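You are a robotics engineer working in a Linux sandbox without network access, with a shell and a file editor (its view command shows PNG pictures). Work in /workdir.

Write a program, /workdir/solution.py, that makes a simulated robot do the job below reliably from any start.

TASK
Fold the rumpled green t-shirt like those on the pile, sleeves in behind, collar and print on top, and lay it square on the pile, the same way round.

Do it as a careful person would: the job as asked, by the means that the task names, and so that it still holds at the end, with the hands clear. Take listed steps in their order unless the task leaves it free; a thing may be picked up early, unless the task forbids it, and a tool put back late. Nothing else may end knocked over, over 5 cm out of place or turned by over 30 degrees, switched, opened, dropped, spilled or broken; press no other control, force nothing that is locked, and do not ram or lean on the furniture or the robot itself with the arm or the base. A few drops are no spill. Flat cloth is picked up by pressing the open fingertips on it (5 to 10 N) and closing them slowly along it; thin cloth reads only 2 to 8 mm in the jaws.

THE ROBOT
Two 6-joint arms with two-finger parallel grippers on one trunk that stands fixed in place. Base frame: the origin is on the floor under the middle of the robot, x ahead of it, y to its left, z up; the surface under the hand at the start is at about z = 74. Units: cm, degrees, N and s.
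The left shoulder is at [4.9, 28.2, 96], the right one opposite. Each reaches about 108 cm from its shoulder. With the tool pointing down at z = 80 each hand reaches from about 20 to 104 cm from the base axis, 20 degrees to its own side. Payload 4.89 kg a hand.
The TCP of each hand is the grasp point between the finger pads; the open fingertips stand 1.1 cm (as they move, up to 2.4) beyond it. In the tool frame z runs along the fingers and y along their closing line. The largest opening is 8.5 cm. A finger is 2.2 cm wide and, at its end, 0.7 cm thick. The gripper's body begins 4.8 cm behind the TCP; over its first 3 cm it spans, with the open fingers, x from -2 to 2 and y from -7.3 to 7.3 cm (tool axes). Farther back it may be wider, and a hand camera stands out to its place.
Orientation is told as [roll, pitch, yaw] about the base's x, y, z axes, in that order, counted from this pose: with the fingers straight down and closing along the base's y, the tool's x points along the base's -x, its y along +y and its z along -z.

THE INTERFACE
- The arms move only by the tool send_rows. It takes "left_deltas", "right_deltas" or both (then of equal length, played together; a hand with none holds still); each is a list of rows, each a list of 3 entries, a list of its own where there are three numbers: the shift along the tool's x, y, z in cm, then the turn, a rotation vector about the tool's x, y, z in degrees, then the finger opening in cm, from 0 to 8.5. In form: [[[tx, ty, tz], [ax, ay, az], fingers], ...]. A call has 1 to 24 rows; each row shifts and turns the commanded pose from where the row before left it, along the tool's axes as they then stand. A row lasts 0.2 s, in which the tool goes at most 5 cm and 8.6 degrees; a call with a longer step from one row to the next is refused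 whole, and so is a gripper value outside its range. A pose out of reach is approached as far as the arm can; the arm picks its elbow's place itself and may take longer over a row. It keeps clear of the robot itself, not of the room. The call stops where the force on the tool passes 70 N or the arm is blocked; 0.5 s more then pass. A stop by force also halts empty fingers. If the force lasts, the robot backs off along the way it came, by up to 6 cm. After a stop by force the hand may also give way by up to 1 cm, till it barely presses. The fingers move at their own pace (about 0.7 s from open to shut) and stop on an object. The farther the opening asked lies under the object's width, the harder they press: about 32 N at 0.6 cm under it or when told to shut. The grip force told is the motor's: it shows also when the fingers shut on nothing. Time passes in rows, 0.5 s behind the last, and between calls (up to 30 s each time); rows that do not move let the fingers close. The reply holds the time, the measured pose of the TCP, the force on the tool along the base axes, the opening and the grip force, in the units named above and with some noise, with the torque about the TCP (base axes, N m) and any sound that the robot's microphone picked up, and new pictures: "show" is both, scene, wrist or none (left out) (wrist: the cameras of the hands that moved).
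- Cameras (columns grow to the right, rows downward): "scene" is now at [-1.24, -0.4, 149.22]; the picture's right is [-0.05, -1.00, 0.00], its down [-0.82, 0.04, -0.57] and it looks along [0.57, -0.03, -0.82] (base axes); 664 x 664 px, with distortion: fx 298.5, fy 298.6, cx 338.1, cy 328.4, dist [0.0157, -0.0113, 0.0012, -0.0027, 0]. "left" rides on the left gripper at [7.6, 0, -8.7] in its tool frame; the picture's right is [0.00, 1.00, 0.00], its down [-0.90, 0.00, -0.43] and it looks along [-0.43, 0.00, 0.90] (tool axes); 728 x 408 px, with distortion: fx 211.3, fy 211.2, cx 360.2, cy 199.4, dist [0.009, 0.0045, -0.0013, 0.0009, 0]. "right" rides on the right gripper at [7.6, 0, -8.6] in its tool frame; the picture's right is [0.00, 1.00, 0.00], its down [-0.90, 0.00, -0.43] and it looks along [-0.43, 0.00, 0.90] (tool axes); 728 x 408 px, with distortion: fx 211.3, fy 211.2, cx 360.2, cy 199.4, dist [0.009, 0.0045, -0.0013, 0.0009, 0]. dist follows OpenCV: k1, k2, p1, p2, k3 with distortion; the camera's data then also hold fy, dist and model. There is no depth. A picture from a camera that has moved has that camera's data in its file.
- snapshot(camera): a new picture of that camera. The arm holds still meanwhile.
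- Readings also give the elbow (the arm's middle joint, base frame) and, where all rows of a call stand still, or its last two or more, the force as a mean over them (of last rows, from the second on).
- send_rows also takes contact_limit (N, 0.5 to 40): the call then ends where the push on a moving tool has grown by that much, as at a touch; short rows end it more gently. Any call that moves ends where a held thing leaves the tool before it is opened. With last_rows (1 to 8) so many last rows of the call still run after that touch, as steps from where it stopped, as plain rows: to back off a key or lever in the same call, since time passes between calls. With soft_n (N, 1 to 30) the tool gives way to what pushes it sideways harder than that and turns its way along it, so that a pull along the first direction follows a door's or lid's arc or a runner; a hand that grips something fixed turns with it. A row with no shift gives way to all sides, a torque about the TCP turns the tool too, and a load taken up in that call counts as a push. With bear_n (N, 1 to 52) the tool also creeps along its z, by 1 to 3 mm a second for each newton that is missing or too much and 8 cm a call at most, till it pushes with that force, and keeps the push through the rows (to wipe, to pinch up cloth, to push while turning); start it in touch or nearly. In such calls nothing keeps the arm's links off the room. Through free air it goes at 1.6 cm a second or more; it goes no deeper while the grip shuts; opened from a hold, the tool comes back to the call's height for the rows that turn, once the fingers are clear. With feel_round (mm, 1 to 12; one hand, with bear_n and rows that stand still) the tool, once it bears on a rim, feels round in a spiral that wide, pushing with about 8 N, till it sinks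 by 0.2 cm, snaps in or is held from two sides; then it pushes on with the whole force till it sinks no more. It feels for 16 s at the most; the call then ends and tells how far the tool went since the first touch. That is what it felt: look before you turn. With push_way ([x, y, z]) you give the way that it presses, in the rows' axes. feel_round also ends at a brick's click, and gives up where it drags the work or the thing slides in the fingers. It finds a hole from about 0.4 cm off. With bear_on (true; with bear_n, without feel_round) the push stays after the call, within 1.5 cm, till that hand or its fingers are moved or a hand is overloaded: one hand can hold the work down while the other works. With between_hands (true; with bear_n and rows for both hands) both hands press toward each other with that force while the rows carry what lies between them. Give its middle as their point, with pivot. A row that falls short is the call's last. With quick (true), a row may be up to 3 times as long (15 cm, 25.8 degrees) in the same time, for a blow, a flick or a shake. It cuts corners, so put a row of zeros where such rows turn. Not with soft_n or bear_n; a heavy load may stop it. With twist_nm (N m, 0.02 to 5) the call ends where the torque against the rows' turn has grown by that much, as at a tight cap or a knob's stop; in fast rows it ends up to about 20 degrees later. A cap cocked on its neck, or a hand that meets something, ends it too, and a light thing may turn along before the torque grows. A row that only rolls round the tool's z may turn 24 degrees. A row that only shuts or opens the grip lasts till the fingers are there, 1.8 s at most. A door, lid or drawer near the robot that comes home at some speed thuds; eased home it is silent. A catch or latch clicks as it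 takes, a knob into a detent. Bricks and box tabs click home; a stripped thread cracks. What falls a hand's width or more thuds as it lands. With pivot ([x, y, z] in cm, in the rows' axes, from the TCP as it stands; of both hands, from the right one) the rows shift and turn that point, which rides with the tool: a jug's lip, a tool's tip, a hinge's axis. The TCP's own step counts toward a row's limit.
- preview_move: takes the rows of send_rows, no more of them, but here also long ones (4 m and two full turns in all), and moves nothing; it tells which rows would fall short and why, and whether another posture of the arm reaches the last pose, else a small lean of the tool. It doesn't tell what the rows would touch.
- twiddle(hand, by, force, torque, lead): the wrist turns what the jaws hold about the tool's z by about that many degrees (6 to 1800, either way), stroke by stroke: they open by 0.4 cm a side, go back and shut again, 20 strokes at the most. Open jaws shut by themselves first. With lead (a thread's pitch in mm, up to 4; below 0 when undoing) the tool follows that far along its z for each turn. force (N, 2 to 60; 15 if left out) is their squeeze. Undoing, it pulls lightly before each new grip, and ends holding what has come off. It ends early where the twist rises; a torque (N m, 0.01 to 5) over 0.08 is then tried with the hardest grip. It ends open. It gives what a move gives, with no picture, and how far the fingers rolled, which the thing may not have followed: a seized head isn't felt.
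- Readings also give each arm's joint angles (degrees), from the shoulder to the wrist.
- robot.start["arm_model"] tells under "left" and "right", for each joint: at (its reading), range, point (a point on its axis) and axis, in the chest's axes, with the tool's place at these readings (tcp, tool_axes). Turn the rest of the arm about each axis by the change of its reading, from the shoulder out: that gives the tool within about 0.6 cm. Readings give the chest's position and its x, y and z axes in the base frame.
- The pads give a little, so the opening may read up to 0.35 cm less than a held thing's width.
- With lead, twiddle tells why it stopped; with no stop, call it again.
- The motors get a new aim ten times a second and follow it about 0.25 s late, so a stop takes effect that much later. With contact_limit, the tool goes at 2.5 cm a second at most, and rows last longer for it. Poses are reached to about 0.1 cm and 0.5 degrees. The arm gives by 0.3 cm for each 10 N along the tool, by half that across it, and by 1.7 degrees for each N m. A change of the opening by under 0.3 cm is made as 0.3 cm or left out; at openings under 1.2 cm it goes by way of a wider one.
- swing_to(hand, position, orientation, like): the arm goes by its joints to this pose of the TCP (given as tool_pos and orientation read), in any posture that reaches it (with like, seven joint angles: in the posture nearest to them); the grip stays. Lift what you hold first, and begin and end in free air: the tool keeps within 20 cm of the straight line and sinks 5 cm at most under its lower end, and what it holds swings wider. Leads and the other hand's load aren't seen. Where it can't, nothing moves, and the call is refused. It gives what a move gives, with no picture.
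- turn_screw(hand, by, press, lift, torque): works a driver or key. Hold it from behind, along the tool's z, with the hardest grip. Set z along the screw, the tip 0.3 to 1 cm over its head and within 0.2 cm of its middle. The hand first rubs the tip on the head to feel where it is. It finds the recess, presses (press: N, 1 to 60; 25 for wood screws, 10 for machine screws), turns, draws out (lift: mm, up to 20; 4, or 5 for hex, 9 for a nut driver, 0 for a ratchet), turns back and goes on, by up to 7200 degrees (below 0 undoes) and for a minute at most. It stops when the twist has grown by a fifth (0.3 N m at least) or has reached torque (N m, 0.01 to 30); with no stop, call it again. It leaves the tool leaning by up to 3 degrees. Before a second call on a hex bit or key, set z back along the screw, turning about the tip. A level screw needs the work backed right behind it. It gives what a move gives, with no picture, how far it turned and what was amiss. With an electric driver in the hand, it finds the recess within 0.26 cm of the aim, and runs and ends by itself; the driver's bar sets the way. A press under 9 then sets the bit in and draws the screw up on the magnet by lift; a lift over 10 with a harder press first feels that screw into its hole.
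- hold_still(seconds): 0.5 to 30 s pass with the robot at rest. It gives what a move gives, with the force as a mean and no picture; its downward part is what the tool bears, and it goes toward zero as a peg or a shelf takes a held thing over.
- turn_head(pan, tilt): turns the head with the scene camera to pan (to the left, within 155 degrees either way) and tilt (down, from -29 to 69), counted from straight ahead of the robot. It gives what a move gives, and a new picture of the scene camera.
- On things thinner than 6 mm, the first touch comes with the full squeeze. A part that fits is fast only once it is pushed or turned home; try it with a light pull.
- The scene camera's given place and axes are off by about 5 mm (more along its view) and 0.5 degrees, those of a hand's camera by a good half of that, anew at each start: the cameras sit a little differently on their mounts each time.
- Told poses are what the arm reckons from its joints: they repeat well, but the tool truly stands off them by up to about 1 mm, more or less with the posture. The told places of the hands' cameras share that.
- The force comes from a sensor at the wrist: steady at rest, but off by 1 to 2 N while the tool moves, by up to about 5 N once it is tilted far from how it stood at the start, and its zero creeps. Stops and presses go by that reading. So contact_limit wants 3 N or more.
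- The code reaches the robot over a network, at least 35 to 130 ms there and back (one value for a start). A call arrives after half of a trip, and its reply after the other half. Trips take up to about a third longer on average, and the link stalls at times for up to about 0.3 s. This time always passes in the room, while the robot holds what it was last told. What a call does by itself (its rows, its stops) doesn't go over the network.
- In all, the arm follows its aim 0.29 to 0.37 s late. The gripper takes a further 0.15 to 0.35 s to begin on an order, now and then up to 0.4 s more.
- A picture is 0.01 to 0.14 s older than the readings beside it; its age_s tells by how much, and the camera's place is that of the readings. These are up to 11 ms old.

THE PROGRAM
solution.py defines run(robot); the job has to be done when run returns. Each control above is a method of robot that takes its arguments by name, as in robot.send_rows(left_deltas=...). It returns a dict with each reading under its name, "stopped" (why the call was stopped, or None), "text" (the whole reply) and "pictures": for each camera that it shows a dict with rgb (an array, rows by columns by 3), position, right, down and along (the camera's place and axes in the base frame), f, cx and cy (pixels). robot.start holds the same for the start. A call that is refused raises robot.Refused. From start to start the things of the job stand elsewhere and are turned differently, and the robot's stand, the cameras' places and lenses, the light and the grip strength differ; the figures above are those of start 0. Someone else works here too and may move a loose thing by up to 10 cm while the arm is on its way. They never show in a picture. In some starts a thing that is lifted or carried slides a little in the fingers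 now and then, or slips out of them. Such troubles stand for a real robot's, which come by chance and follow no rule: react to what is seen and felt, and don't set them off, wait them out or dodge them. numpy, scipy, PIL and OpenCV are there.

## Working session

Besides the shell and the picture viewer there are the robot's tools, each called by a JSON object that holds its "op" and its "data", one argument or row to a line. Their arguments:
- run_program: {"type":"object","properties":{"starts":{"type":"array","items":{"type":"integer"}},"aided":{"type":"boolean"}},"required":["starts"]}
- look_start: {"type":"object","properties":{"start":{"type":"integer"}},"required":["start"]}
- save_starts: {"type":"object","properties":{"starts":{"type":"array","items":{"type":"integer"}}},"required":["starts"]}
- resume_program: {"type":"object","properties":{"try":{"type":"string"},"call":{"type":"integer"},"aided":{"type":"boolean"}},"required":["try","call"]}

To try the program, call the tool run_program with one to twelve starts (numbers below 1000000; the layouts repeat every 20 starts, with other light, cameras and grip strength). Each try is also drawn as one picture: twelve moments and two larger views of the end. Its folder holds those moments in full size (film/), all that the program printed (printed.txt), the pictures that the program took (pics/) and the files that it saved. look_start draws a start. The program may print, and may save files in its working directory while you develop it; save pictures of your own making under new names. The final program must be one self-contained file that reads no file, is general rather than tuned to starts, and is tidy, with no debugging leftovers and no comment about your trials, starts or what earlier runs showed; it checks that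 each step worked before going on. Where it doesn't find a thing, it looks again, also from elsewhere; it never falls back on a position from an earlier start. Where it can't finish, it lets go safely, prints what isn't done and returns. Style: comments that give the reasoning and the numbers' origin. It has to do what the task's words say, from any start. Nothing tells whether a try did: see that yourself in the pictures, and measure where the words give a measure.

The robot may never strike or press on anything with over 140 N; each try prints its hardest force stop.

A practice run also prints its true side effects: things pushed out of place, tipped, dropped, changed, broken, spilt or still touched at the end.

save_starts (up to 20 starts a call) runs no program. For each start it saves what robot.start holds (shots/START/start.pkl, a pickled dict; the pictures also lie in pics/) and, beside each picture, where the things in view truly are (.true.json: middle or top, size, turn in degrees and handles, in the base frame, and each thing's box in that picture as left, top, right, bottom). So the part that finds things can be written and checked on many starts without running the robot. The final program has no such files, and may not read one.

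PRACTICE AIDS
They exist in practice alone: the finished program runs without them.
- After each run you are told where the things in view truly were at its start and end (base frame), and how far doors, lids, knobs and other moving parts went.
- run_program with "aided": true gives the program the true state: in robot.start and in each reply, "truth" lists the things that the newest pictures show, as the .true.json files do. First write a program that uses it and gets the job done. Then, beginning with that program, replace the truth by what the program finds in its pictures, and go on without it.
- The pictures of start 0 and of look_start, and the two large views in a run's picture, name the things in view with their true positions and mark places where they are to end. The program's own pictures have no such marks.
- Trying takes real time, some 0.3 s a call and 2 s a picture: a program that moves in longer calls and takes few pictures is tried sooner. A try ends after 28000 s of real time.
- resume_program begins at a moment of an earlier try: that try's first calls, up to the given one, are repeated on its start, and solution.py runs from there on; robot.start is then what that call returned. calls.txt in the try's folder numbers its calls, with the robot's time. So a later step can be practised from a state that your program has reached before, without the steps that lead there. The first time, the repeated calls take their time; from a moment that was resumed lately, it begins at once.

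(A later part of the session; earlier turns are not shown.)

View /workdir/v/all0.png

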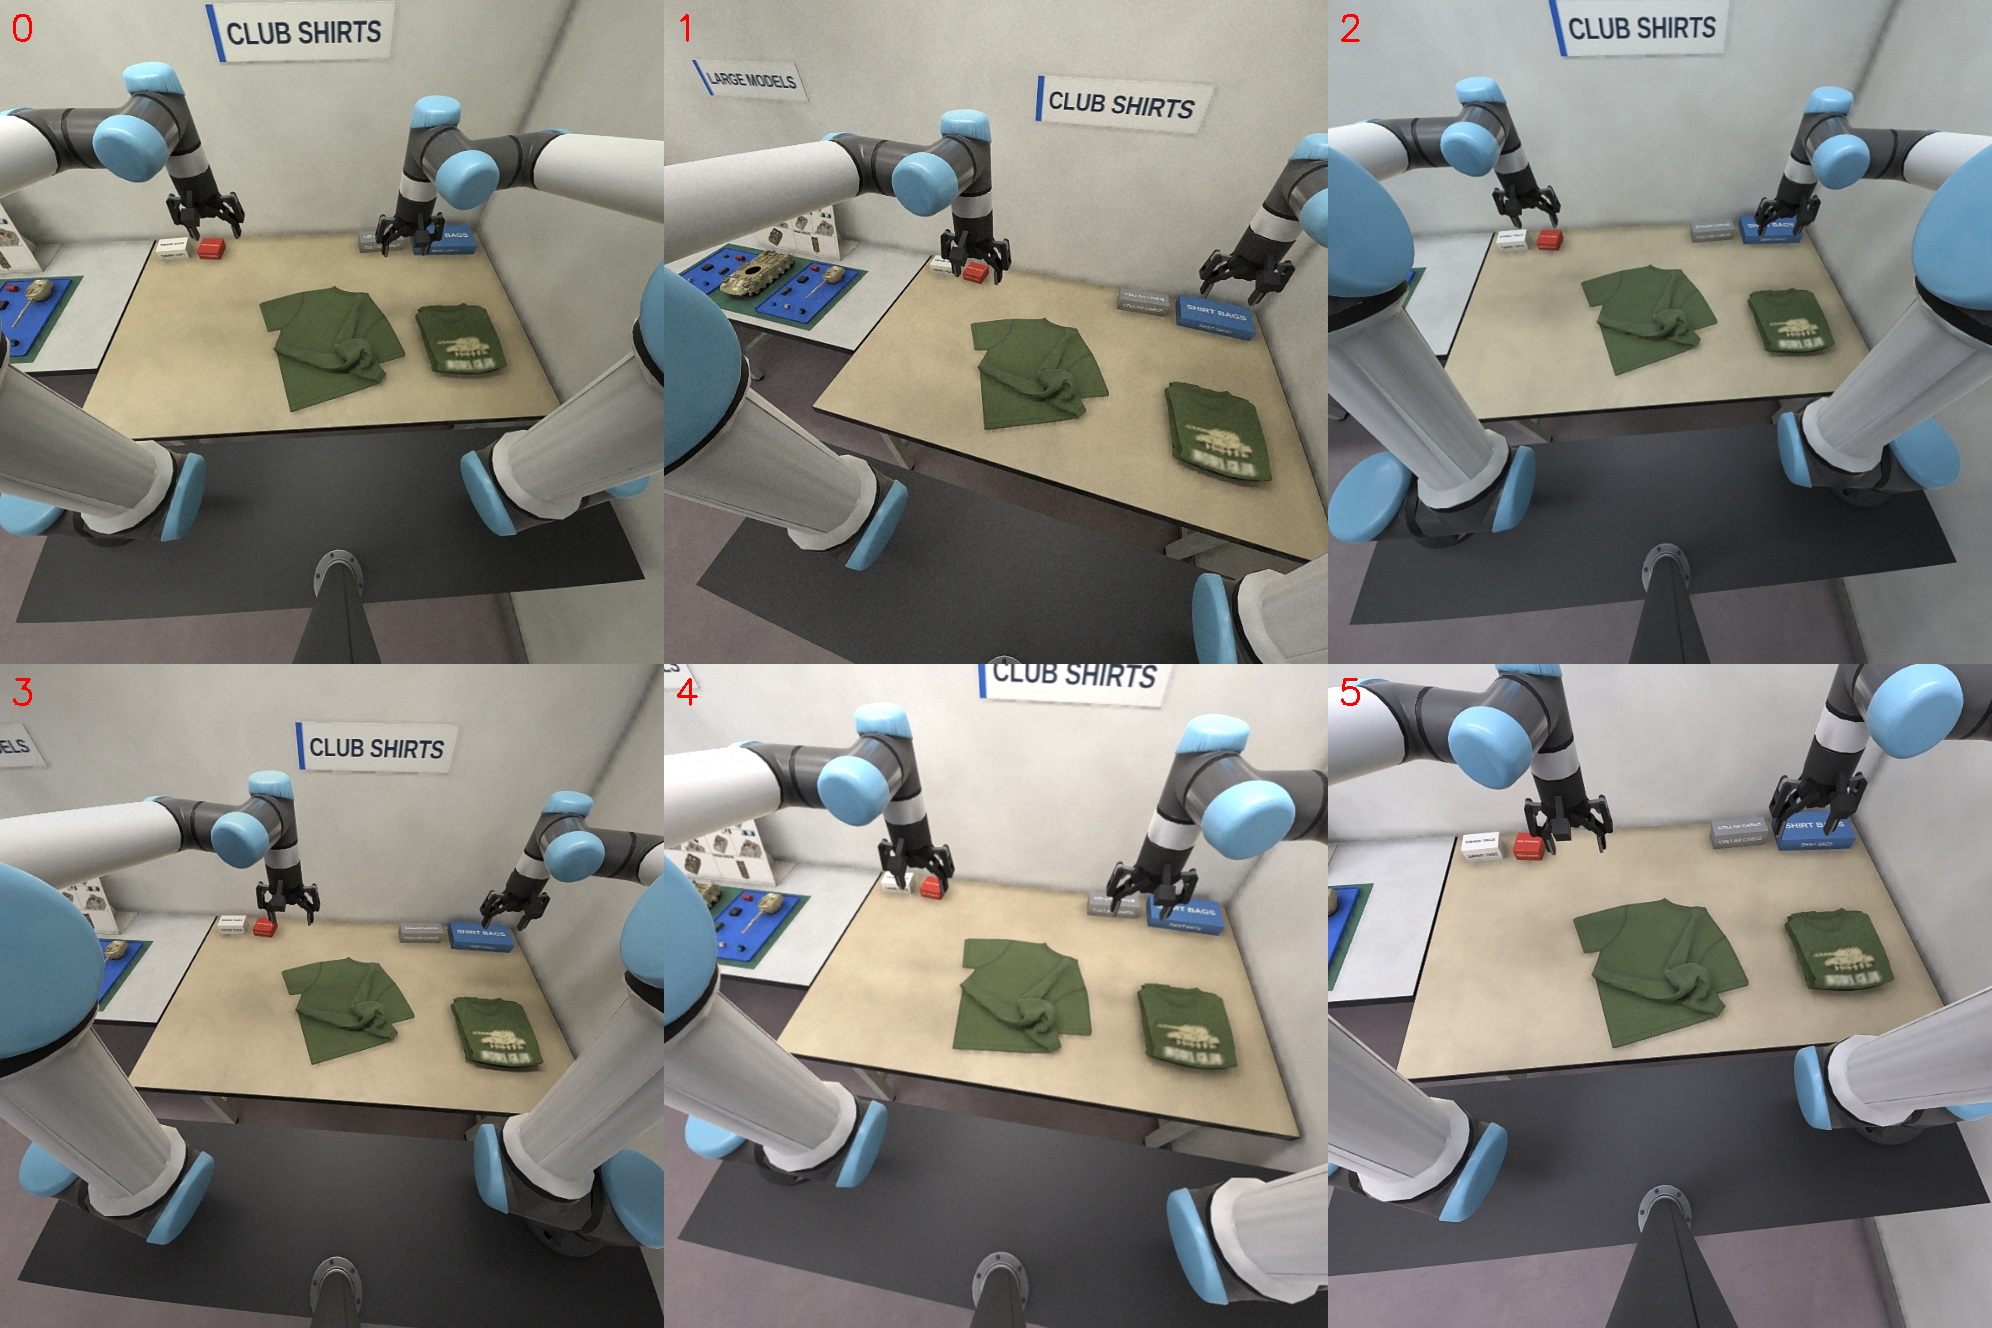

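View /workdir/v/all2.png

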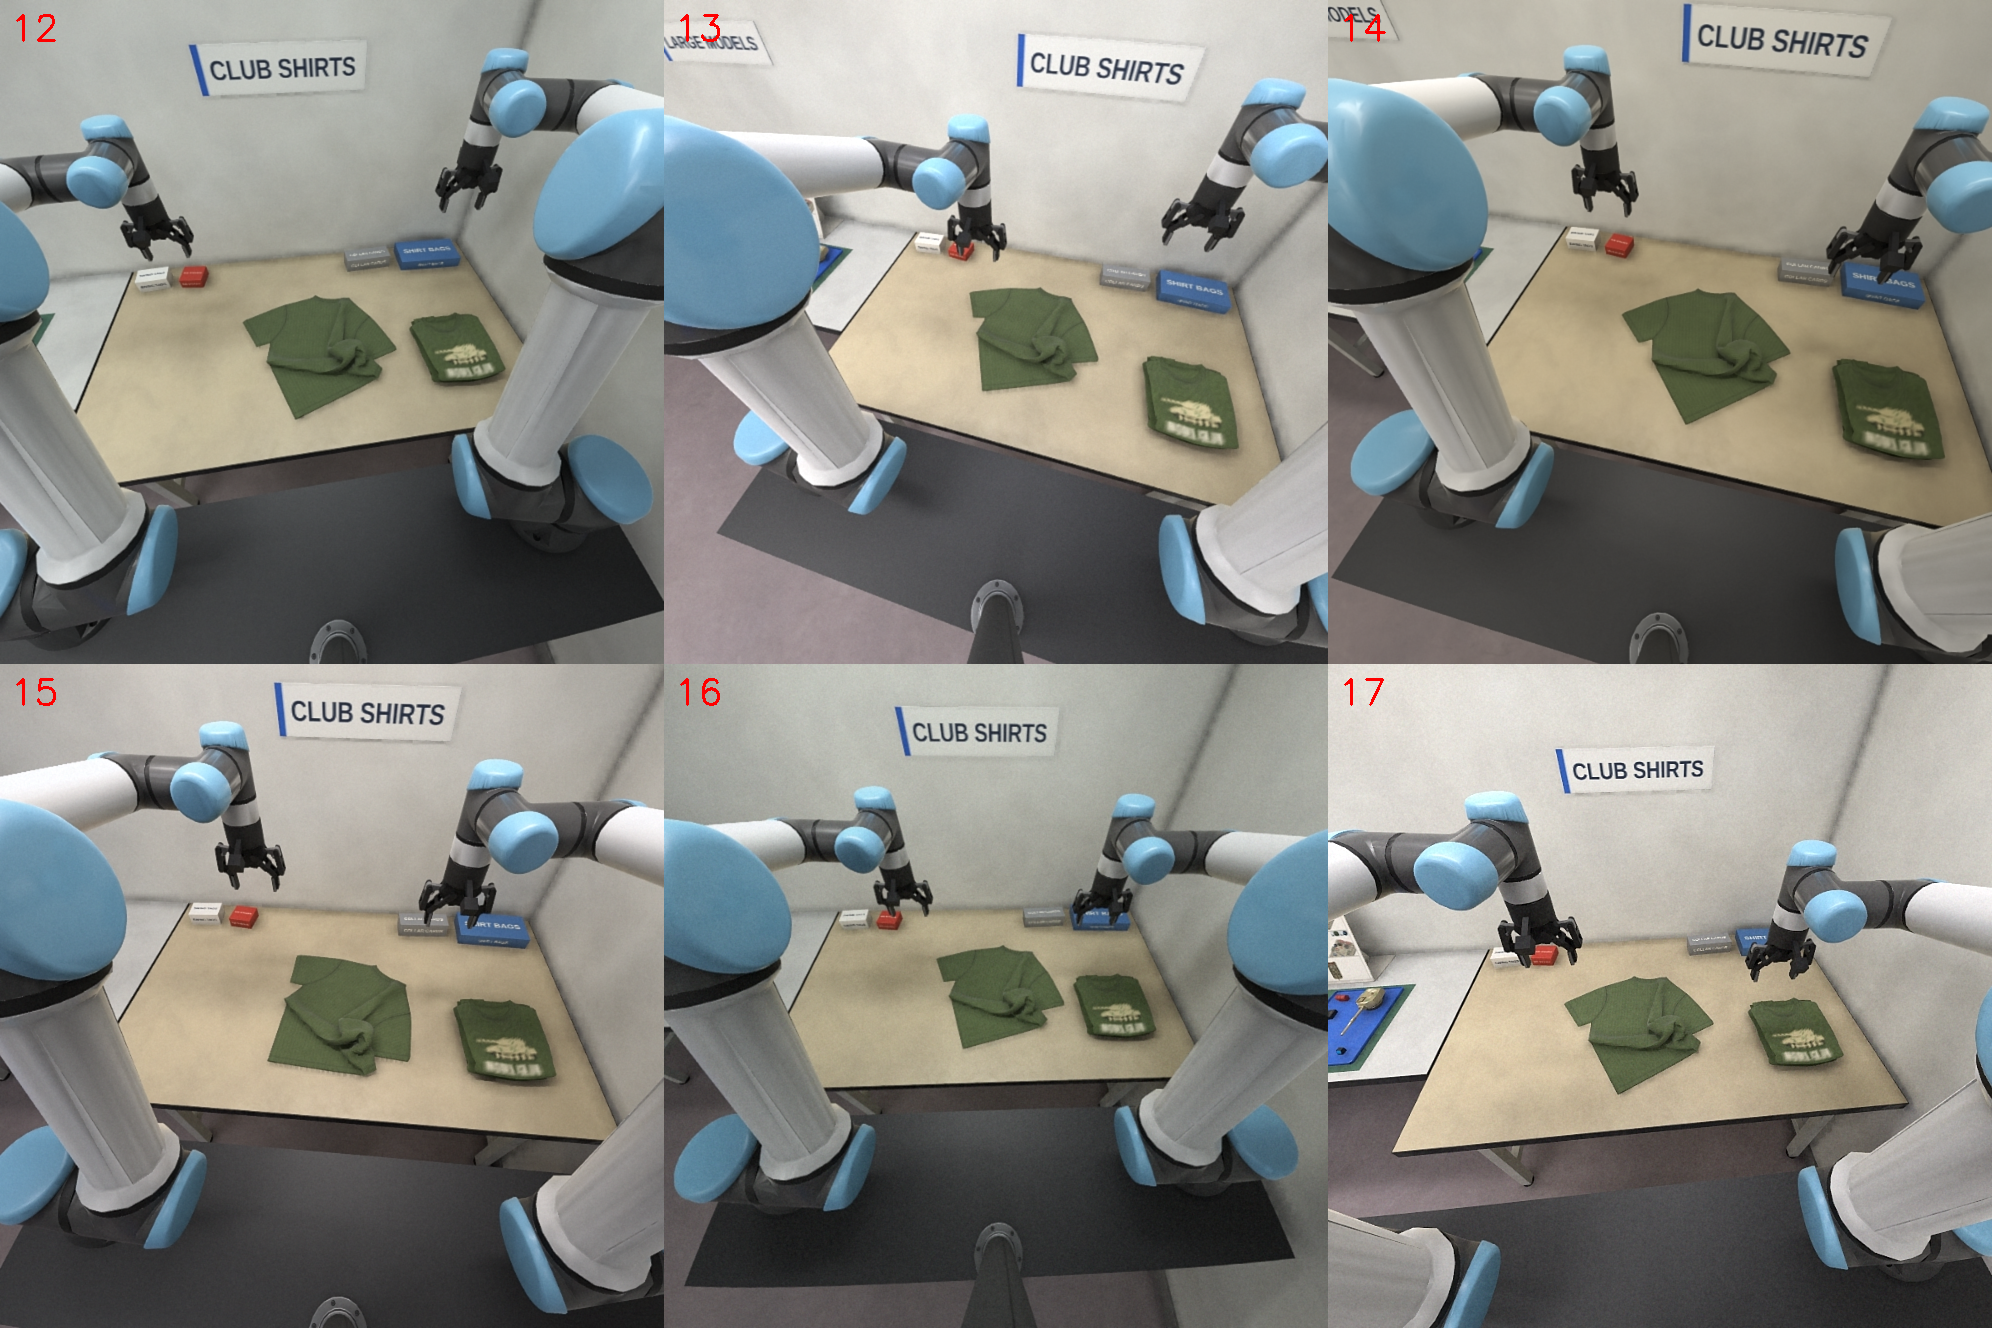

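```bash
cd /workdir; cat > tools.py <<'E'
import pickle, cv2, numpy as np, json
def project(pic,P):
    d=np.asarray(P,float)-np.asarray(pic['position'])
    z=d@np.asarray(pic['along']); z=np.where(z>1e-3,z,np.nan)
    x=d@np.asarray(pic['right'])/z; y=d@np.asarray(pic['down'])/z
    k1,k2,p1,p2,k3=pic.get('dist',[0]*5)
    r2=x*x+y*y; s=1+k1*r2+k2*r2*r2+k3*r2**3
    xd=x*s+2*p1*x*y+p2*(r2+2*x*x); yd=y*s+p1*(r2+2*y*y)+2*p2*x*y
    bad=~(r2<5)
    u=pic['f']*xd+pic['cx']; v=pic.get('fy',pic['f'])*yd+pic['cy']
    return np.where(bad,-1e4,u),np.where(bad,-1e4,v)
def ortho(pic,z=74.2,xr=(10,100),yr=(-70,60),s=8,grid=True):
    xs=xr[1]-np.arange(int((xr[1]-xr[0])*s))/s; ys=yr[1]-np.arange(int((yr[1]-yr[0])*s))/s
    X,Y=np.meshgrid(xs,ys,indexing='ij')
    u,v=project(pic,np.stack([X,Y,np.full_like(X,z)],-1))
    im=cv2.remap(np.ascontiguousarray(pic['rgb'][:,:,::-1]),u.astype('f4'),v.astype('f4'),cv2.INTER_CUBIC)
    if grid:
        ov=im.copy()
        for x in range(int(np.ceil(xr[0]/10))*10,int(xr[1])+1,10):
            r=int((xr[1]-x)*s); cv2.line(ov,(0,r),(im.shape[1],r),(255,255,255),1); cv2.putText(im,str(x),(2,r-2),0,.4,(255,0,0),1); cv2.putText(ov,str(x),(2,r-2),0,.4,(255,0,0),1)
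        for y in range(int(np.ceil(yr[0]/10))*10,int(yr[1])+1,10):
            c=int((yr[1]-y)*s); cv2.line(ov,(c,0),(c,im.shape[0]),(255,255,255),1); cv2.putText(im,str(y),(c+2,12),0,.4,(255,0,0),1); cv2.putText(ov,str(y),(c+2,12),0,.4,(255,0,0),1)
        im=cv2.addWeighted(im,.75,ov,.25,0)
    return im
def loadpic(path):
    p=json.load(open(path.replace('.png','.json')))
    p={k:(np.array(v) if isinstance(v,list) else v) for k,v in p.items()}
    p['rgb']=cv2.imread(path)[:,:,::-1].copy(); return p
def start(i): return pickle.load(open(f'/workdir/shots/{i}/start.pkl','rb'))
def gam(im,g=0.7): return (255*(im/255.)**g).astype('u1')
def tile(ims,n):
    ims=list(ims)
    while len(ims)%n: ims.append(ims[0]*0)
    return np.vstack([np.hstack(ims[i:i+n]) for i in range(0,len(ims),n)])
E
python3 - <<'E'
from tools import *
d=start(5)
cv2.imwrite('v/a.png',gam(ortho(d['pictures']['scene'],xr=(10,100),yr=(-75,55),s=11)))
d=start(0)
a=ortho(d['pictures']['right'],z=78.1,xr=(25,62),yr=(-55,-20),s=20)
b=ortho(d['pictures']['scene'],z=78.1,xr=(25,62),yr=(-55,-20),s=20)
cv2.imwrite('v/b.png',gam(np.hstack([a,b]),.6))
for i in range(20):
    d=start(i); print(i,d['left_tool_pos'],d['right_tool_pos'],d['head pan, tilt'],d['pictures']['scene']['position'],d['pictures']['scene']['f'],d['pictures']['left']['f'],d['pictures']['left']['rgb'].shape,d['chest position'], d['arm_model']['left']['point'][0])
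E
```

```text
0 [56.35, 24.76, 105.18] [52.74, -19.05, 101.15] [-3.1, 55.4] [ -1.24  -0.4  149.22] 298.5 211.3 (408, 728, 3) [0.0, 0.01, 96.01] [6.0, 42.0, 0.0]
1 [50.59, 24.12, 108.26] [61.49, -28.71, 106.58] [17.0, 47.3] [ -0.78   2.38 150.32] 312.4 211.3 (408, 728, 3) [-0.0, 0.0, 96.0] [6.0, 42.0, 0.0]
2 [67.77, 28.75, 100.55] [59.75, -34.77, 100.36] [-4.5, 56.7] [ -1.39  -0.57 149.06] 290.0 211.3 (408, 728, 3) [0.01, -0.01, 96.02] [6.0, 42.0, 0.0]
3 [58.87, 16.45, 104.87] [64.88, -39.1, 101.55] [4.4, 50.7] [ -0.76   0.61 149.85] 286.6 211.3 (408, 728, 3) [0.0, -0.0, 96.02] [6.0, 42.0, 0.0]
4 [55.5, 28.17, 104.78] [53.43, -17.05, 105.98] [9.9, 54.8] [ -1.27   1.28 149.3 ] 326.6 211.3 (408, 728, 3) [0.01, -0.02, 96.01] [6.0, 42.0, 0.0]
5 [54.82, 11.62, 101.09] [50.88, -30.64, 105.48] [-5.2, 62.0] [ -2.04  -0.6  148.41] 352.2 211.3 (408, 728, 3) [-0.0, 0.0, 96.0] [6.0, 42.0, 0.0]
6 [60.36, 11.73, 104.48] [58.39, -39.21, 101.86] [-6.7, 48.9] [ -0.62  -0.93 150.09] 301.5 211.3 (408, 728, 3) [-0.01, 0.0, 96.01] [6.0, 42.0, 0.0]
7 [65.46, 23.1, 98.14] [62.69, -30.01, 101.78] [3.6, 58.1] [ -1.55   0.45 148.88] 320.4 211.3 (408, 728, 3) [-0.01, -0.0, 95.99] [6.0, 42.0, 0.0]
8 [59.37, 9.94, 104.15] [59.7, -32.75, 104.25] [-9.2, 50.5] [ -0.82  -1.26 149.87] 304.5 211.3 (408, 728, 3) [-0.0, -0.0, 96.01] [6.0, 42.0, 0.0]
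9 [55.72, 27.2, 103.43] [53.85, -25.72, 98.44] [12.9, 49.4] [ -0.82   1.79 150.02] 286.1 211.3 (408, 728, 3) [0.01, 0.01, 96.01] [6.0, 42.0, 0.0]
10 [65.35, 21.15, 104.22] [54.8, -31.69, 102.91] [-1.6, 55.3] [ -1.22  -0.2  149.23] 325.9 211.3 (408, 728, 3) [-0.0, 0.0, 96.01] [6.0, 42.0, 0.0]
11 [52.73, 18.86, 101.43] [50.71, -32.86, 98.48] [0.1, 43.0] [-5.0000e-02  1.0000e-02  1.5095e+02] 337.2 211.3 (408, 728, 3) [-0.01, 0.01, 96.02] [6.0, 42.0, 0.0]
12 [70.62, 31.7, 100.29] [68.13, -42.75, 108.56] [-8.2, 50.1] [ -0.76  -1.13 149.94] 316.5 211.3 (408, 728, 3) [0.01, -0.0, 95.99] [6.0, 42.0, 0.0]
13 [57.47, 23.77, 100.01] [66.29, -25.22, 106.92] [15.2, 53.2] [ -1.26   2.   149.51] 291.9 211.3 (408, 728, 3) [0.01, -0.01, 95.99] [6.0, 42.0, 0.0]
14 [65.18, 29.66, 104.18] [55.11, -25.65, 104.16] [12.3, 52.6] [ -1.11   1.64 149.59] 335.1 211.3 (408, 728, 3) [0.0, 0.01, 96.0] [6.0, 42.0, 0.0]
15 [66.61, 25.69, 105.47] [59.77, -18.85, 103.24] [4.9, 50.6] [ -0.76   0.67 149.85] 334.1 211.3 (408, 728, 3) [0.0, -0.0, 96.0] [6.0, 42.0, 0.0]
16 [66.57, 24.01, 98.48] [61.14, -28.9, 98.98] [-2.1, 53.0] [ -0.98  -0.28 149.53] 281.9 211.3 (408, 728, 3) [-0.02, -0.01, 95.99] [6.0, 42.0, 0.0]
17 [52.75, 18.98, 108.31] [52.85, -31.06, 99.58] [-4.9, 45.5] [ -0.29  -0.72 150.58] 314.3 211.3 (408, 728, 3) [-0.0, 0.0, 96.0] [6.0, 42.0, 0.0]
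18 [54.16, 14.33, 103.55] [54.97, -33.02, 102.45] [-7.9, 50.4] [ -0.78  -1.08 149.88] 344.8 211.3 (408, 728, 3) [0.0, -0.01, 96.02] [6.0, 42.0, 0.0]
19 [58.88, 27.15, 98.76] [54.74, -33.99, 98.06] [13.6, 53.2] [ -1.2    1.78 149.51] 332.5 211.3 (408, 728, 3) [0.0, -0.02, 96.01] [6.0, 42.0, 0.0]
```

View /workdir/v/a.png

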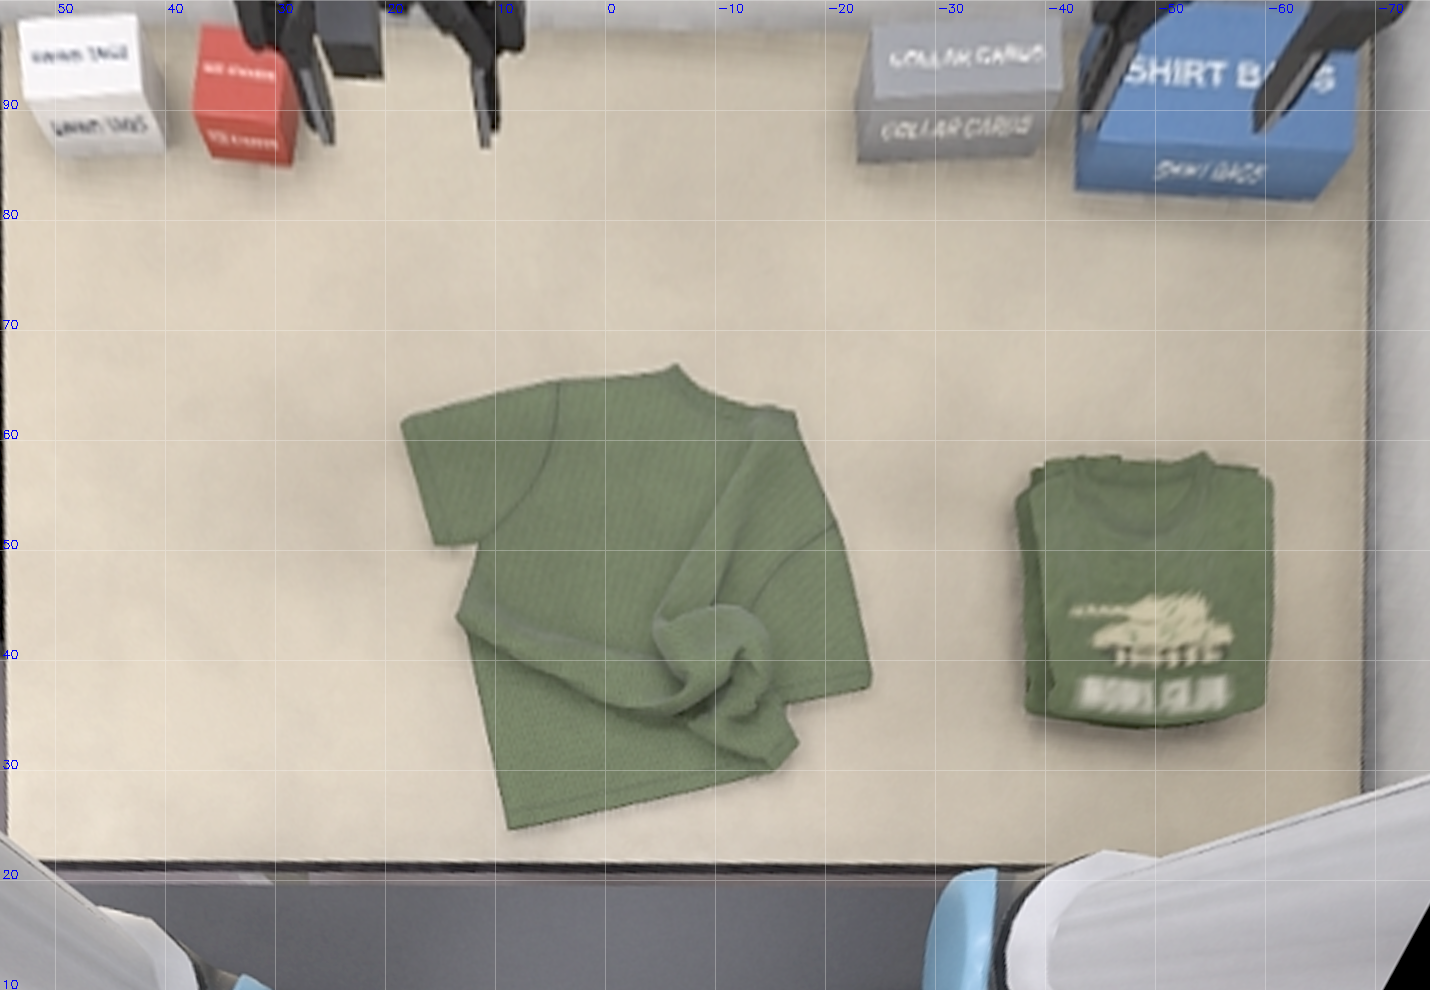

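View /workdir/v/b.png

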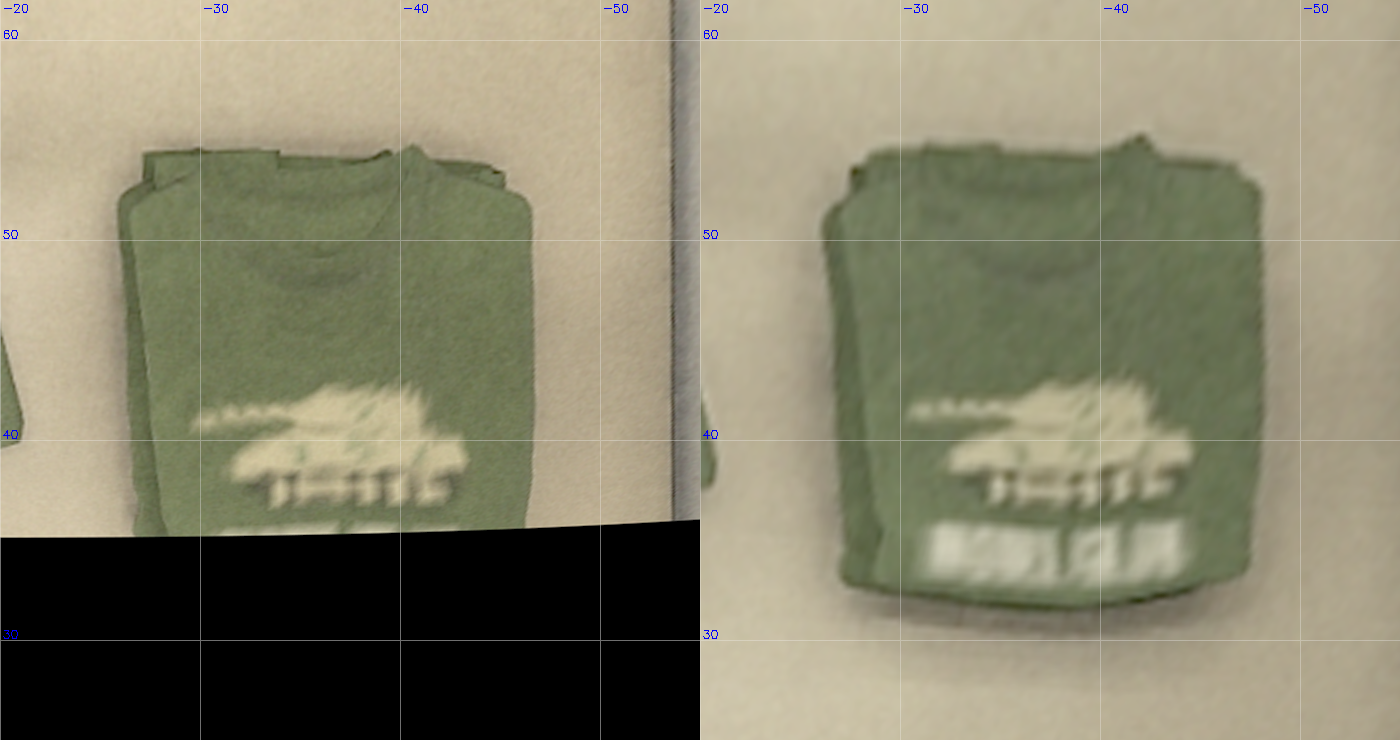

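```bash
cd /workdir; cat > lib0.py <<'E'
import time, math
import numpy as np, cv2
from scipy.spatial.transform import Rotation as Rot, Slerp
HANDS=("left","right")
DOWN=np.diag([-1.,1.,-1.])
def ori(yaw=0.,lean=0.,way=0.):
    """fingers down, turned by yaw; then the fingertips lean by `lean` toward compass direction `way`"""
    w=math.radians(way)
    axis=np.array([math.sin(w),-math.cos(w),0.])
    return Rot.from_rotvec(axis*math.radians(lean)).as_matrix()@Rot.from_euler('z',yaw,degrees=True).as_matrix()@DOWN
def tip_ahead(w):
    s=(w/2-0.5)/5.7
    return 2.4-5.7*(1-math.sqrt(1-s*s))*0.93
class Rig:
    def __init__(s,robot):
        s.robot=robot; s.r=robot.start; s.n=0; s.t0=time.time()
        s.grip={h:(float(min(8.5,s.r[h+'_width'])) if s.r[h+'_grip_force']<1 else 0.) for h in HANDS}
    def take(s,r):
        s.n+=1
        s.r={**s.r,**r}; return r
    def pos(s,h): return np.array(s.r[h+'_tool_pos'],float)
    def rot(s,h): return Rot.from_euler('xyz',s.r[h+'_orientation'],degrees=True).as_matrix()@DOWN
    def force(s,h): return np.array(s.r[h+'_contact_force'],float)
    def log(s,tag=''):
        r=s.r
        print(f"#{s.n} {tag} t={r['time_s']} real={time.time()-s.t0:.0f} stop={r.get('stopped')}")
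        for h in HANDS: print('   ',h,r[h+'_tool_pos'],r[h+'_orientation'],'F',r[h+'_contact_force'],'w',r[h+'_width'],r[h+'_grip_force'])
        for t in r.get('truth',{}).get('things',[]) if isinstance(r.get('truth'),dict) else (r.get('truth') or []):
            if t['name']=='green t-shirt' and r.get('pictures'): print('    T',{k:v for k,v in t.items() if k not in('name','box')})
    def play(s,paths,show=None,**kw):
        """paths: hand -> list of (p,R,w), one for each row"""
        n=max(len(v) for v in paths.values())
        paths={h:list(v)+[v[-1]]*(n-len(v)) for h,v in paths.items()}
        cur={h:(s.pos(h),s.rot(h)) for h in paths}
        k=-(-n//24); cuts=[round(i*n/k) for i in range(k+1)]
        for a,b in zip(cuts,cuts[1:]):
            args={}
            for h,v in paths.items():
                p,R=cur[h]; rows=[]
                for q,Q,w in v[a:b]:
                    rows.append([(R.T@(q-p)).tolist(),Rot.from_matrix(R.T@Q).as_rotvec(degrees=True).tolist(),float(w)])
                    p,R=q,Q
                cur[h]=(p,R); args[h+'_deltas']=rows; s.grip[h]=v[b-1][2]
            if show and b==n: args['show']=show
            r=s.take(s.robot.send_rows(**args,**kw))
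            if r['stopped']: break
        return r
    def go(s,goals,step=4.,turn=8.,rows=1,**kw):
        """goals: hand -> (p,R,w) or list of them; None keeps"""
        goals={h:(g if isinstance(g,list) else [g]) for h,g in goals.items()}
        cur={h:(s.pos(h),s.rot(h),s.grip[h]) for h in goals}
        paths={h:[] for h in goals}
        for i in range(max(len(g) for g in goals.values())):
            nxt={}; n=rows
            for h,g in goals.items():
                g=g[min(i,len(g)-1)]
                nxt[h]=tuple(c if x is None else x for c,x in zip(cur[h],g))
                n=max(n,math.ceil(np.linalg.norm(np.array(nxt[h][0])-cur[h][0])/step),math.ceil(np.degrees(Rot.from_matrix(cur[h][1].T@nxt[h][1]).magnitude())/turn))
            for h in goals:
                (p,R,w),(q,Q,v)=cur[h],nxt[h]; q=np.array(q,float)
                rv=Rot.from_matrix(R.T@Q).as_rotvec()
                for j in range(1,n+1):
                    f=j/n; paths[h].append((p+(q-p)*f,R@Rot.from_rotvec(rv*f).as_matrix(),v))
                cur[h]=(q,Q,v)
        return s.play(paths,**kw)
    def still(s,widths,**kw):
        args={h+'_deltas':[[[0,0,0],[0,0,0],float(w)] for w in ws] for h,ws in widths.items()}
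        for h,ws in widths.items(): s.grip[h]=ws[-1]
        return s.take(s.robot.send_rows(**args,**kw))
    def snap(s,cam='scene'):
        r=s.take(s.robot.snapshot(camera=cam)); return r['pictures'][cam]
E
cat > e.py <<'E'
def run(robot):
    g=Rig(robot); g.log('start')
    tr=robot.start['truth']; print(tr)
    th=tr['things'] if isinstance(tr,dict) else tr
    t=[x for x in th if x['name']=='green t-shirt'][0]
    # frame from start 5
    a5=np.array([22.8,8.8]); b5=np.array([60.1,17.7])
    a=np.array(t['own_corners'][1][:2]); b=np.array(t['own_corners'][2][:2])
    ang=math.atan2(*(b-a)[::-1])-math.atan2(*(b5-a5)[::-1])
    M=np.array([[math.cos(ang),-math.sin(ang)],[math.sin(ang),math.cos(ang)]])
    f=lambda p: a+M@(np.array(p)-a5-np.array([1.6,0]))
    L=f([63.2,4]); R=f([51.5,-19]); A=math.degrees(ang)
    print(L,R,A)
    r=g.take(robot.turn_head(pan=0,tilt=55)); print(r['text'])
    r=g.go({'left':([*L,80],ori(A+5+90),4.),'right':([*R,80],ori(A-70+90),4.)},show='both'); g.log('above'); print(r['text'])
    r=g.go({'left':([*L,77.2],None,None),'right':([*R,77.2],None,None)}); g.log('near')
    r=g.still({'left':[4]*6,'right':[4]*6},bear_n=7,show='wrist'); g.log('bear'); print(r['text'])
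    ws=list(np.linspace(3.6,0,10))+[0,0]
    r=g.still({'left':ws,'right':ws},bear_n=7,show='wrist'); g.log('pinch'); print(r['text'])
    r=g.go({'left':([*L,85],None,None),'right':([*R,85],None,None)},step=2,show='both'); g.log('lift')
    r=g.go({'left':([50,15,105],ori(90),None),'right':([50,-14,105],ori(90),None)},step=3,show='both'); g.log('lift')
    r=g.go({'left':([50,15,128],None,None),'right':([50,-15,128],None,None)},step=3,show='both'); g.log('lift')
E
cat lib0.py e.py > solution.py
```

```text
(no output)
```

{"op": "run_program", "data": {
  "starts": [2],
  "aided": true
}}

```text
start 2: the program ran to its end; ended at 18 s after 8 calls; force stops 0; side effects: club tee is still touched; picture: runs/002_start2/film.png
truly, at the start (base frame, cm): green t-shirt middle [55.3, -0.3, 74.9], its own corners (two of the hem, then the upper outer ends) [[45.6, -7.6, 74.2], [34.1, 11.1, 74.3], [70.6, 22.9, 74.2], [50.9, -20.8, 74.1]], the middle of its top edge [74.5, -6.0, 74.2], 68% lying open; folded green t-shirt middle [48.4, -42.8, 77.1], turned -89.0 degrees; folded green t-shirt middle [49.2, -42.3, 75.0], turned -91.0 degrees; box of size stickers middle [91.4, 36.5, 75.7], turned -97.0 degrees; box of swing tags middle [91.4, 49.5, 76.2], turned -86.0 degrees; box of collar cards middle [91.4, -25.5, 76.5], turned -87.0 degrees; box of shirt bags middle [91.4, -48.5, 76.0], turned -92.0 degrees
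truly, at the end (base frame, cm): green t-shirt middle [49.8, -0.4, 108.9], its own corners (two of the hem, then the upper outer ends) [[46.9, -15.9, 84.4], [43.7, 15.1, 84.1], [57.2, 18.2, 117.4], [56.6, -18.0, 117.0]], the middle of its top edge [53.5, -0.1, 126.5], 16% lying open
1, 74.3], [72.4, 22.4, 74.2], [51.8, -21.2, 74.1]], 'lies_open': 0.67, 'neck': [74.9, -5.6, 74.4]}
time_s: 11.1
left_tool_pos: [73.14, 9.34, 76.63]
left_orientation: [0.2, 0.0, 99.7]
left_contact_force: [-1.3, 0.4, 6.6]
left_mean force: [-2.11, -0.15, 7.23]
left_ft_torque: [0.01, 0.07, -0.02]
left_width: 0.29
left_grip_force: 29.1
left_joint angles: [15.6, 48.7, 0.0, 77.6, 126.1, 89.9, 115.2]
left_elbow: [36.61, 32.8, 124.01]
right_tool_pos: [63.28, -14.44, 76.62]
right_orientation: [0.0, -0.4, 24.6]
right_contact_force: [0.5, 0.1, 8.3]
right_mean force: [-0.39, 1.24, 7.48]
right_ft_torque: [-0.09, -0.02, 0.0]
right_width: 0.29
right_grip_force: 20.3
right_joint angles: [13.5, 37.2, 0.0, 100.7, 138.3, 89.9, -11.1]
right_elbow: [30.8, -35.3, 129.81]
left joints allow a turn about the tool's z of: [290.0, -60.0]
right joints allow a turn about the tool's z of: [180.0, -160.0]
chest position: [-0.02, -0.01, 96.02]
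chest axes: [[1.0, 0.0, 0.0003], [0.0, 1.0, 0.0], [-0.0003, 0.0, 1.0]]
head pan, tilt: [0.0, 55.0]
#6 lift t=12.9 real=135 stop=None
    left [73.1, 9.33, 84.61] [0.3, 0.0, 99.7] F [0.2, 0.2, 0.3] w 0.29 28.5
    right [63.32, -14.48, 84.67] [0.1, -0.2, 24.6] F [0.2, 0.6, -0.8] w 0.29 19.8
    T {'centre': [57.3, -0.9, 76.3], 'corners': [[34.2, 11.1, 74.2], [56.2, -22.3, 74.2], [73.4, -11.2, 81.3], [74.9, 18.5, 74.2]], 'top_z': 83.6, 'own_corners': [[45.7, -7.6, 74.1], [34.2, 11.1, 74.2], [75.4, 17.4, 74.2], [57.2, -22.0, 74.9]], 'lies_open': 0.65, 'neck': [75.1, -5.3, 81.5]}
#7 lift t=15.8 real=185 stop=None
    left [49.94, 15.11, 104.84] [-0.4, 0.2, 89.9] F [-0.1, -1.0, -0.4] w 0.29 28.7
    right [50.02, -13.92, 105.03] [0.2, 0.1, 89.8] F [-1.1, 1.8, -0.4] w 0.29 20.3
    T {'centre': [49.2, -0.6, 87.7], 'corners': [[34.0, 11.1, 74.2], [41.9, -14.0, 75.8], [56.2, -18.1, 92.9], [57.1, 18.5, 94.2]], 'top_z': 104.0, 'own_corners': [[45.4, -7.5, 74.2], [34.0, 11.1, 74.2], [57.1, 18.5, 94.2], [56.8, -17.1, 94.2]], 'lies_open': 0.29, 'neck': [53.8, 0.6, 102.5]}
#8 lift t=18.2 real=228 stop=None
    left [50.03, 14.89, 127.98] [-0.4, 0.2, 89.9] F [-0.2, -1.9, 0.0] w 0.29 29.0
    right [49.95, -14.96, 128.02] [0.3, 0.1, 89.7] F [0.0, 2.6, -0.8] w 0.29 20.2
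    T {'centre': [49.9, -0.4, 108.9], 'corners': [[43.8, 15.0, 84.1], [50.6, -21.9, 112.9], [52.9, -22.5, 115.0], [57.1, 18.3, 117.4]], 'top_z': 127.6, 'own_corners': [[47.3, -16.0, 84.4], [43.8, 15.0, 84.1], [57.1, 18.3, 117.4], [56.5, -18.0, 117.0]], 'lies_open': 0.16, 'neck': [53.5, -0.1, 126.6]}
```

```bash
cd /workdir; ls -R runs/002_start2 | head -60; cat runs/002_start2/calls.txt; grep -v -e '^left_' -e '^right_' -e chest runs/002_start2/printed.txt | cut -c1-300 | head -60
```

```text
runs/002_start2:
calls.txt
film
film.png
pics
printed.txt
solution.py

runs/002_start2/film:
00_0s.png
01_1s.png
02_1s.png
03_5s.png
04_11s.png
05_11s.png
06_13s.png
07_13s.png
08_16s.png
09_18s.png
10_18s.png
11_18s.png

runs/002_start2/pics:
000_left.json
000_left.png
000_right.json
000_right.png
000_scene.json
000_scene.png
001_scene.json
001_scene.png
002_left.json
002_left.png
002_right.json
002_right.png
002_scene.json
002_scene.png
004_left.json
004_left.png
004_right.json
004_right.png
005_left.json
005_left.png
005_right.json
005_right.png
007_left.json
007_left.png
007_right.json
007_right.png
007_scene.json
007_scene.png
008_left.json
008_left.png
008_right.json
008_right.png
008_scene.json
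008_scene.png
009_left.json
009_left.png
009_right.json
1 1.2 s turn_head
2 4.5 s send_rows
3 5.5 s send_rows
4 7.4 s send_rows
5 11.1 s send_rows
6 12.9 s send_rows
7 15.8 s send_rows
8 18.2 s send_rows
#0 start t=0.0 real=0 stop=None
    left [67.77, 28.75, 100.55] [0.0, 0.0, 0.1] F [0.0, 0.0, 0.0] w 8.53 0.1
    right [59.75, -34.77, 100.36] [0.0, 0.0, 0.0] F [0.0, 0.0, 0.0] w 8.53 0.0
    T {'centre': [55.3, -0.3, 74.9], 'corners': [[34.1, 11.1, 74.3], [49.7, -20.6, 74.2], [73.7, -11.9, 74.2], [69.8, 23.7, 74.3]], 'top_z': 80.2, 'own_corners': [[45.6, -7.6, 74.2], [34.1, 11.1, 74.3], [70.6, 22.9, 74.2], [50.9, -20.8, 74.1]], 'lies_open': 0.68, 'neck': [74.5, -6.0, 74.2]}
[{'name': 'green t-shirt', 'centre': [55.3, -0.3, 74.9], 'corners': [[34.1, 11.1, 74.3], [49.7, -20.6, 74.2], [73.7, -11.9, 74.2], [69.8, 23.7, 74.3]], 'top_z': 80.2, 'own_corners': [[45.6, -7.6, 74.2], [34.1, 11.1, 74.3], [70.6, 22.9, 74.2], [50.9, -20.8, 74.1]], 'lies_open': 0.68, 'neck': [74.5, -
[73.15685013  9.35573564] [ 63.2954775  -14.49050787] 4.495197003778864
time_s: 1.2
head pan, tilt: [0.0, 55.0]
#2 above t=4.5 real=14 stop=None
    left [73.18, 9.34, 80.06] [-0.1, 0.0, 99.5] F [-0.1, 0.3, 0.1] w 4.0 0.1
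    right [63.32, -14.5, 79.93] [-0.3, -0.1, 24.3] F [-0.4, 0.4, 1.2] w 3.96 0.0
    T {'centre': [55.3, -0.3, 74.9], 'corners': [[34.1, 11.1, 74.3], [49.7, -20.6, 74.2], [73.7, -11.9, 74.2], [69.8, 23.7, 74.3]], 'top_z': 80.2, 'own_corners': [[45.6, -7.6, 74.2], [34.1, 11.1, 74.3], [70.6, 22.9, 74.2], [50.9, -20.8, 74.1]], 'lies_open': 0.68, 'neck': [74.5, -6.0, 74.2]}
time_s: 4.5
left joints allow a turn about the tool's z of: [290.0, -60.0]
right joints allow a turn about the tool's z of: [180.0, -160.0]
head pan, tilt: [0.0, 55.0]
#3 near t=5.5 real=18 stop=None
    left [73.07, 9.32, 77.19] [-0.1, 0.0, 99.5] F [0.2, -0.5, 1.1] w 4.0 0.1
    right [63.29, -14.49, 77.24] [-0.2, -0.1, 24.3] F [-0.1, 0.5, 0.0] w 3.96 0.0
#4 bear t=7.4 real=41 stop=None
    left [73.14, 9.35, 76.41] [0.1, 0.0, 99.5] F [-1.4, 0.2, 7.0] w 4.03 1.3
    right [63.24, -14.46, 76.43] [0.0, -0.2, 24.3] F [0.2, 0.2, 6.6] w 4.0 0.8
    T {'centre': [55.3, -0.3, 74.9], 'corners': [[34.1, 11.1, 74.3], [49.7, -20.6, 74.2], [73.7, -11.9, 74.2], [69.8, 23.7, 74.3]], 'top_z': 80.2, 'own_corners': [[45.6, -7.6, 74.2], [34.1, 11.1, 74.3], [70.6, 22.8, 74.2], [50.9, -20.8, 74.1]], 'lies_open': 0.68, 'neck': [74.5, -6.0, 74.2]}
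time_s: 7.4
left joints allow a turn about the tool's z of: [290.0, -60.0]
right joints allow a turn about the tool's z of: [180.0, -160.0]
head pan, tilt: [0.0, 55.0]
#5 pinch t=11.1 real=100 stop=None
    left [73.14, 9.34, 76.63] [0.2, 0.0, 99.7] F [-1.3, 0.4, 6.6] w 0.29 29.1
    right [63.28, -14.44, 76.62] [0.0, -0.4, 24.6] F [0.5, 0.1, 8.3] w 0.29 20.3
    T {'centre': [56.3, -0.4, 74.9], 'corners': [[34.1, 11.1, 74.3], [50.5, -21.1, 74.2], [73.7, -11.6, 75.0], [71.6, 23.3, 74.2]], 'top_z': 80.0, 'own_corners': [[45.6, -7.6, 74.1], [34.1, 11.1, 74.3], [72.4, 22.4, 74.2], [51.8, -21.2, 74.1]], 'lies_open': 0.67, 'neck': [74.9, -5.6, 74.4]}
time_s: 11.1
left joints allow a turn about the tool's z of: [290.0, -60.0]
right joints allow a turn about the tool's z of: [180.0, -160.0]
head pan, tilt: [0.0, 55.0]
#6 lift t=12.9 real=135 stop=None
    left [73.1, 9.33, 84.61] [0.3, 0.0, 99.7] F [0.2, 0.2, 0.3] w 0.29 28.5
    right [63.32, -14.48, 84.67] [0.1, -0.2, 24.6] F [0.2, 0.6, -0.8] w 0.29 19.8
    T {'centre': [57.3, -0.9, 76.3], 'corners': [[34.2, 11.1, 74.2], [56.2, -22.3, 74.2], [73.4, -11.2, 81.3], [74.9, 18.5, 74.2]], 'top_z': 83.6, 'own_corners': [[45.7, -7.6, 74.1], [34.2, 11.1, 74.2], [75.4, 17.4, 74.2], [57.2, -22.0, 74.9]], 'lies_open': 0.65, 'neck': [75.1, -5.3, 81.5]}
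#7 lift t=15.8 real=185 stop=None
    left [49.94, 15.11, 104.84] [-0.4, 0.2, 89.9] F [-0.1, -1.0, -0.4] w 0.29 28.7
    right [50.02, -13.92, 105.03] [0.2, 0.1, 89.8] F [-1.1, 1.8, -0.4] w 0.29 20.3
    T {'centre': [49.2, -0.6, 87.7], 'corners': [[34.0, 11.1, 74.2], [41.9, -14.0, 75.8], [56.2, -18.1, 92.9], [57.1, 18.5, 94.2]], 'top_z': 104.0, 'own_corners': [[45.4, -7.5, 74.2], [34.0, 11.1, 74.2], [57.1, 18.5, 94.2], [56.8, -17.1, 94.2]], 'lies_open': 0.29, 'neck': [53.8, 0.6, 102.5]}
#8 lift t=18.2 real=228 stop=None
    left [50.03, 14.89, 127.98] [-0.4, 0.2, 89.9] F [-0.2, -1.9, 0.0] w 0.29 29.0
    right [49.95, -14.96, 128.02] [0.3, 0.1, 89.7] F [0.0, 2.6, -0.8] w 0.29 20.2
    T {'centre': [49.9, -0.4, 108.9], 'corners': [[43.8, 15.0, 84.1], [50.6, -21.9, 112.9], [52.9, -22.5, 115.0], [57.1, 18.3, 117.4]], 'top_z': 127.6, 'own_corners': [[47.3, -16.0, 84.4], [43.8, 15.0, 84.1], [57.1, 18.3, 117.4], [56.5, -18.0, 117.0]], 'lies_open': 0.16, 'neck': [53.5, -0.1, 126.6]}
```

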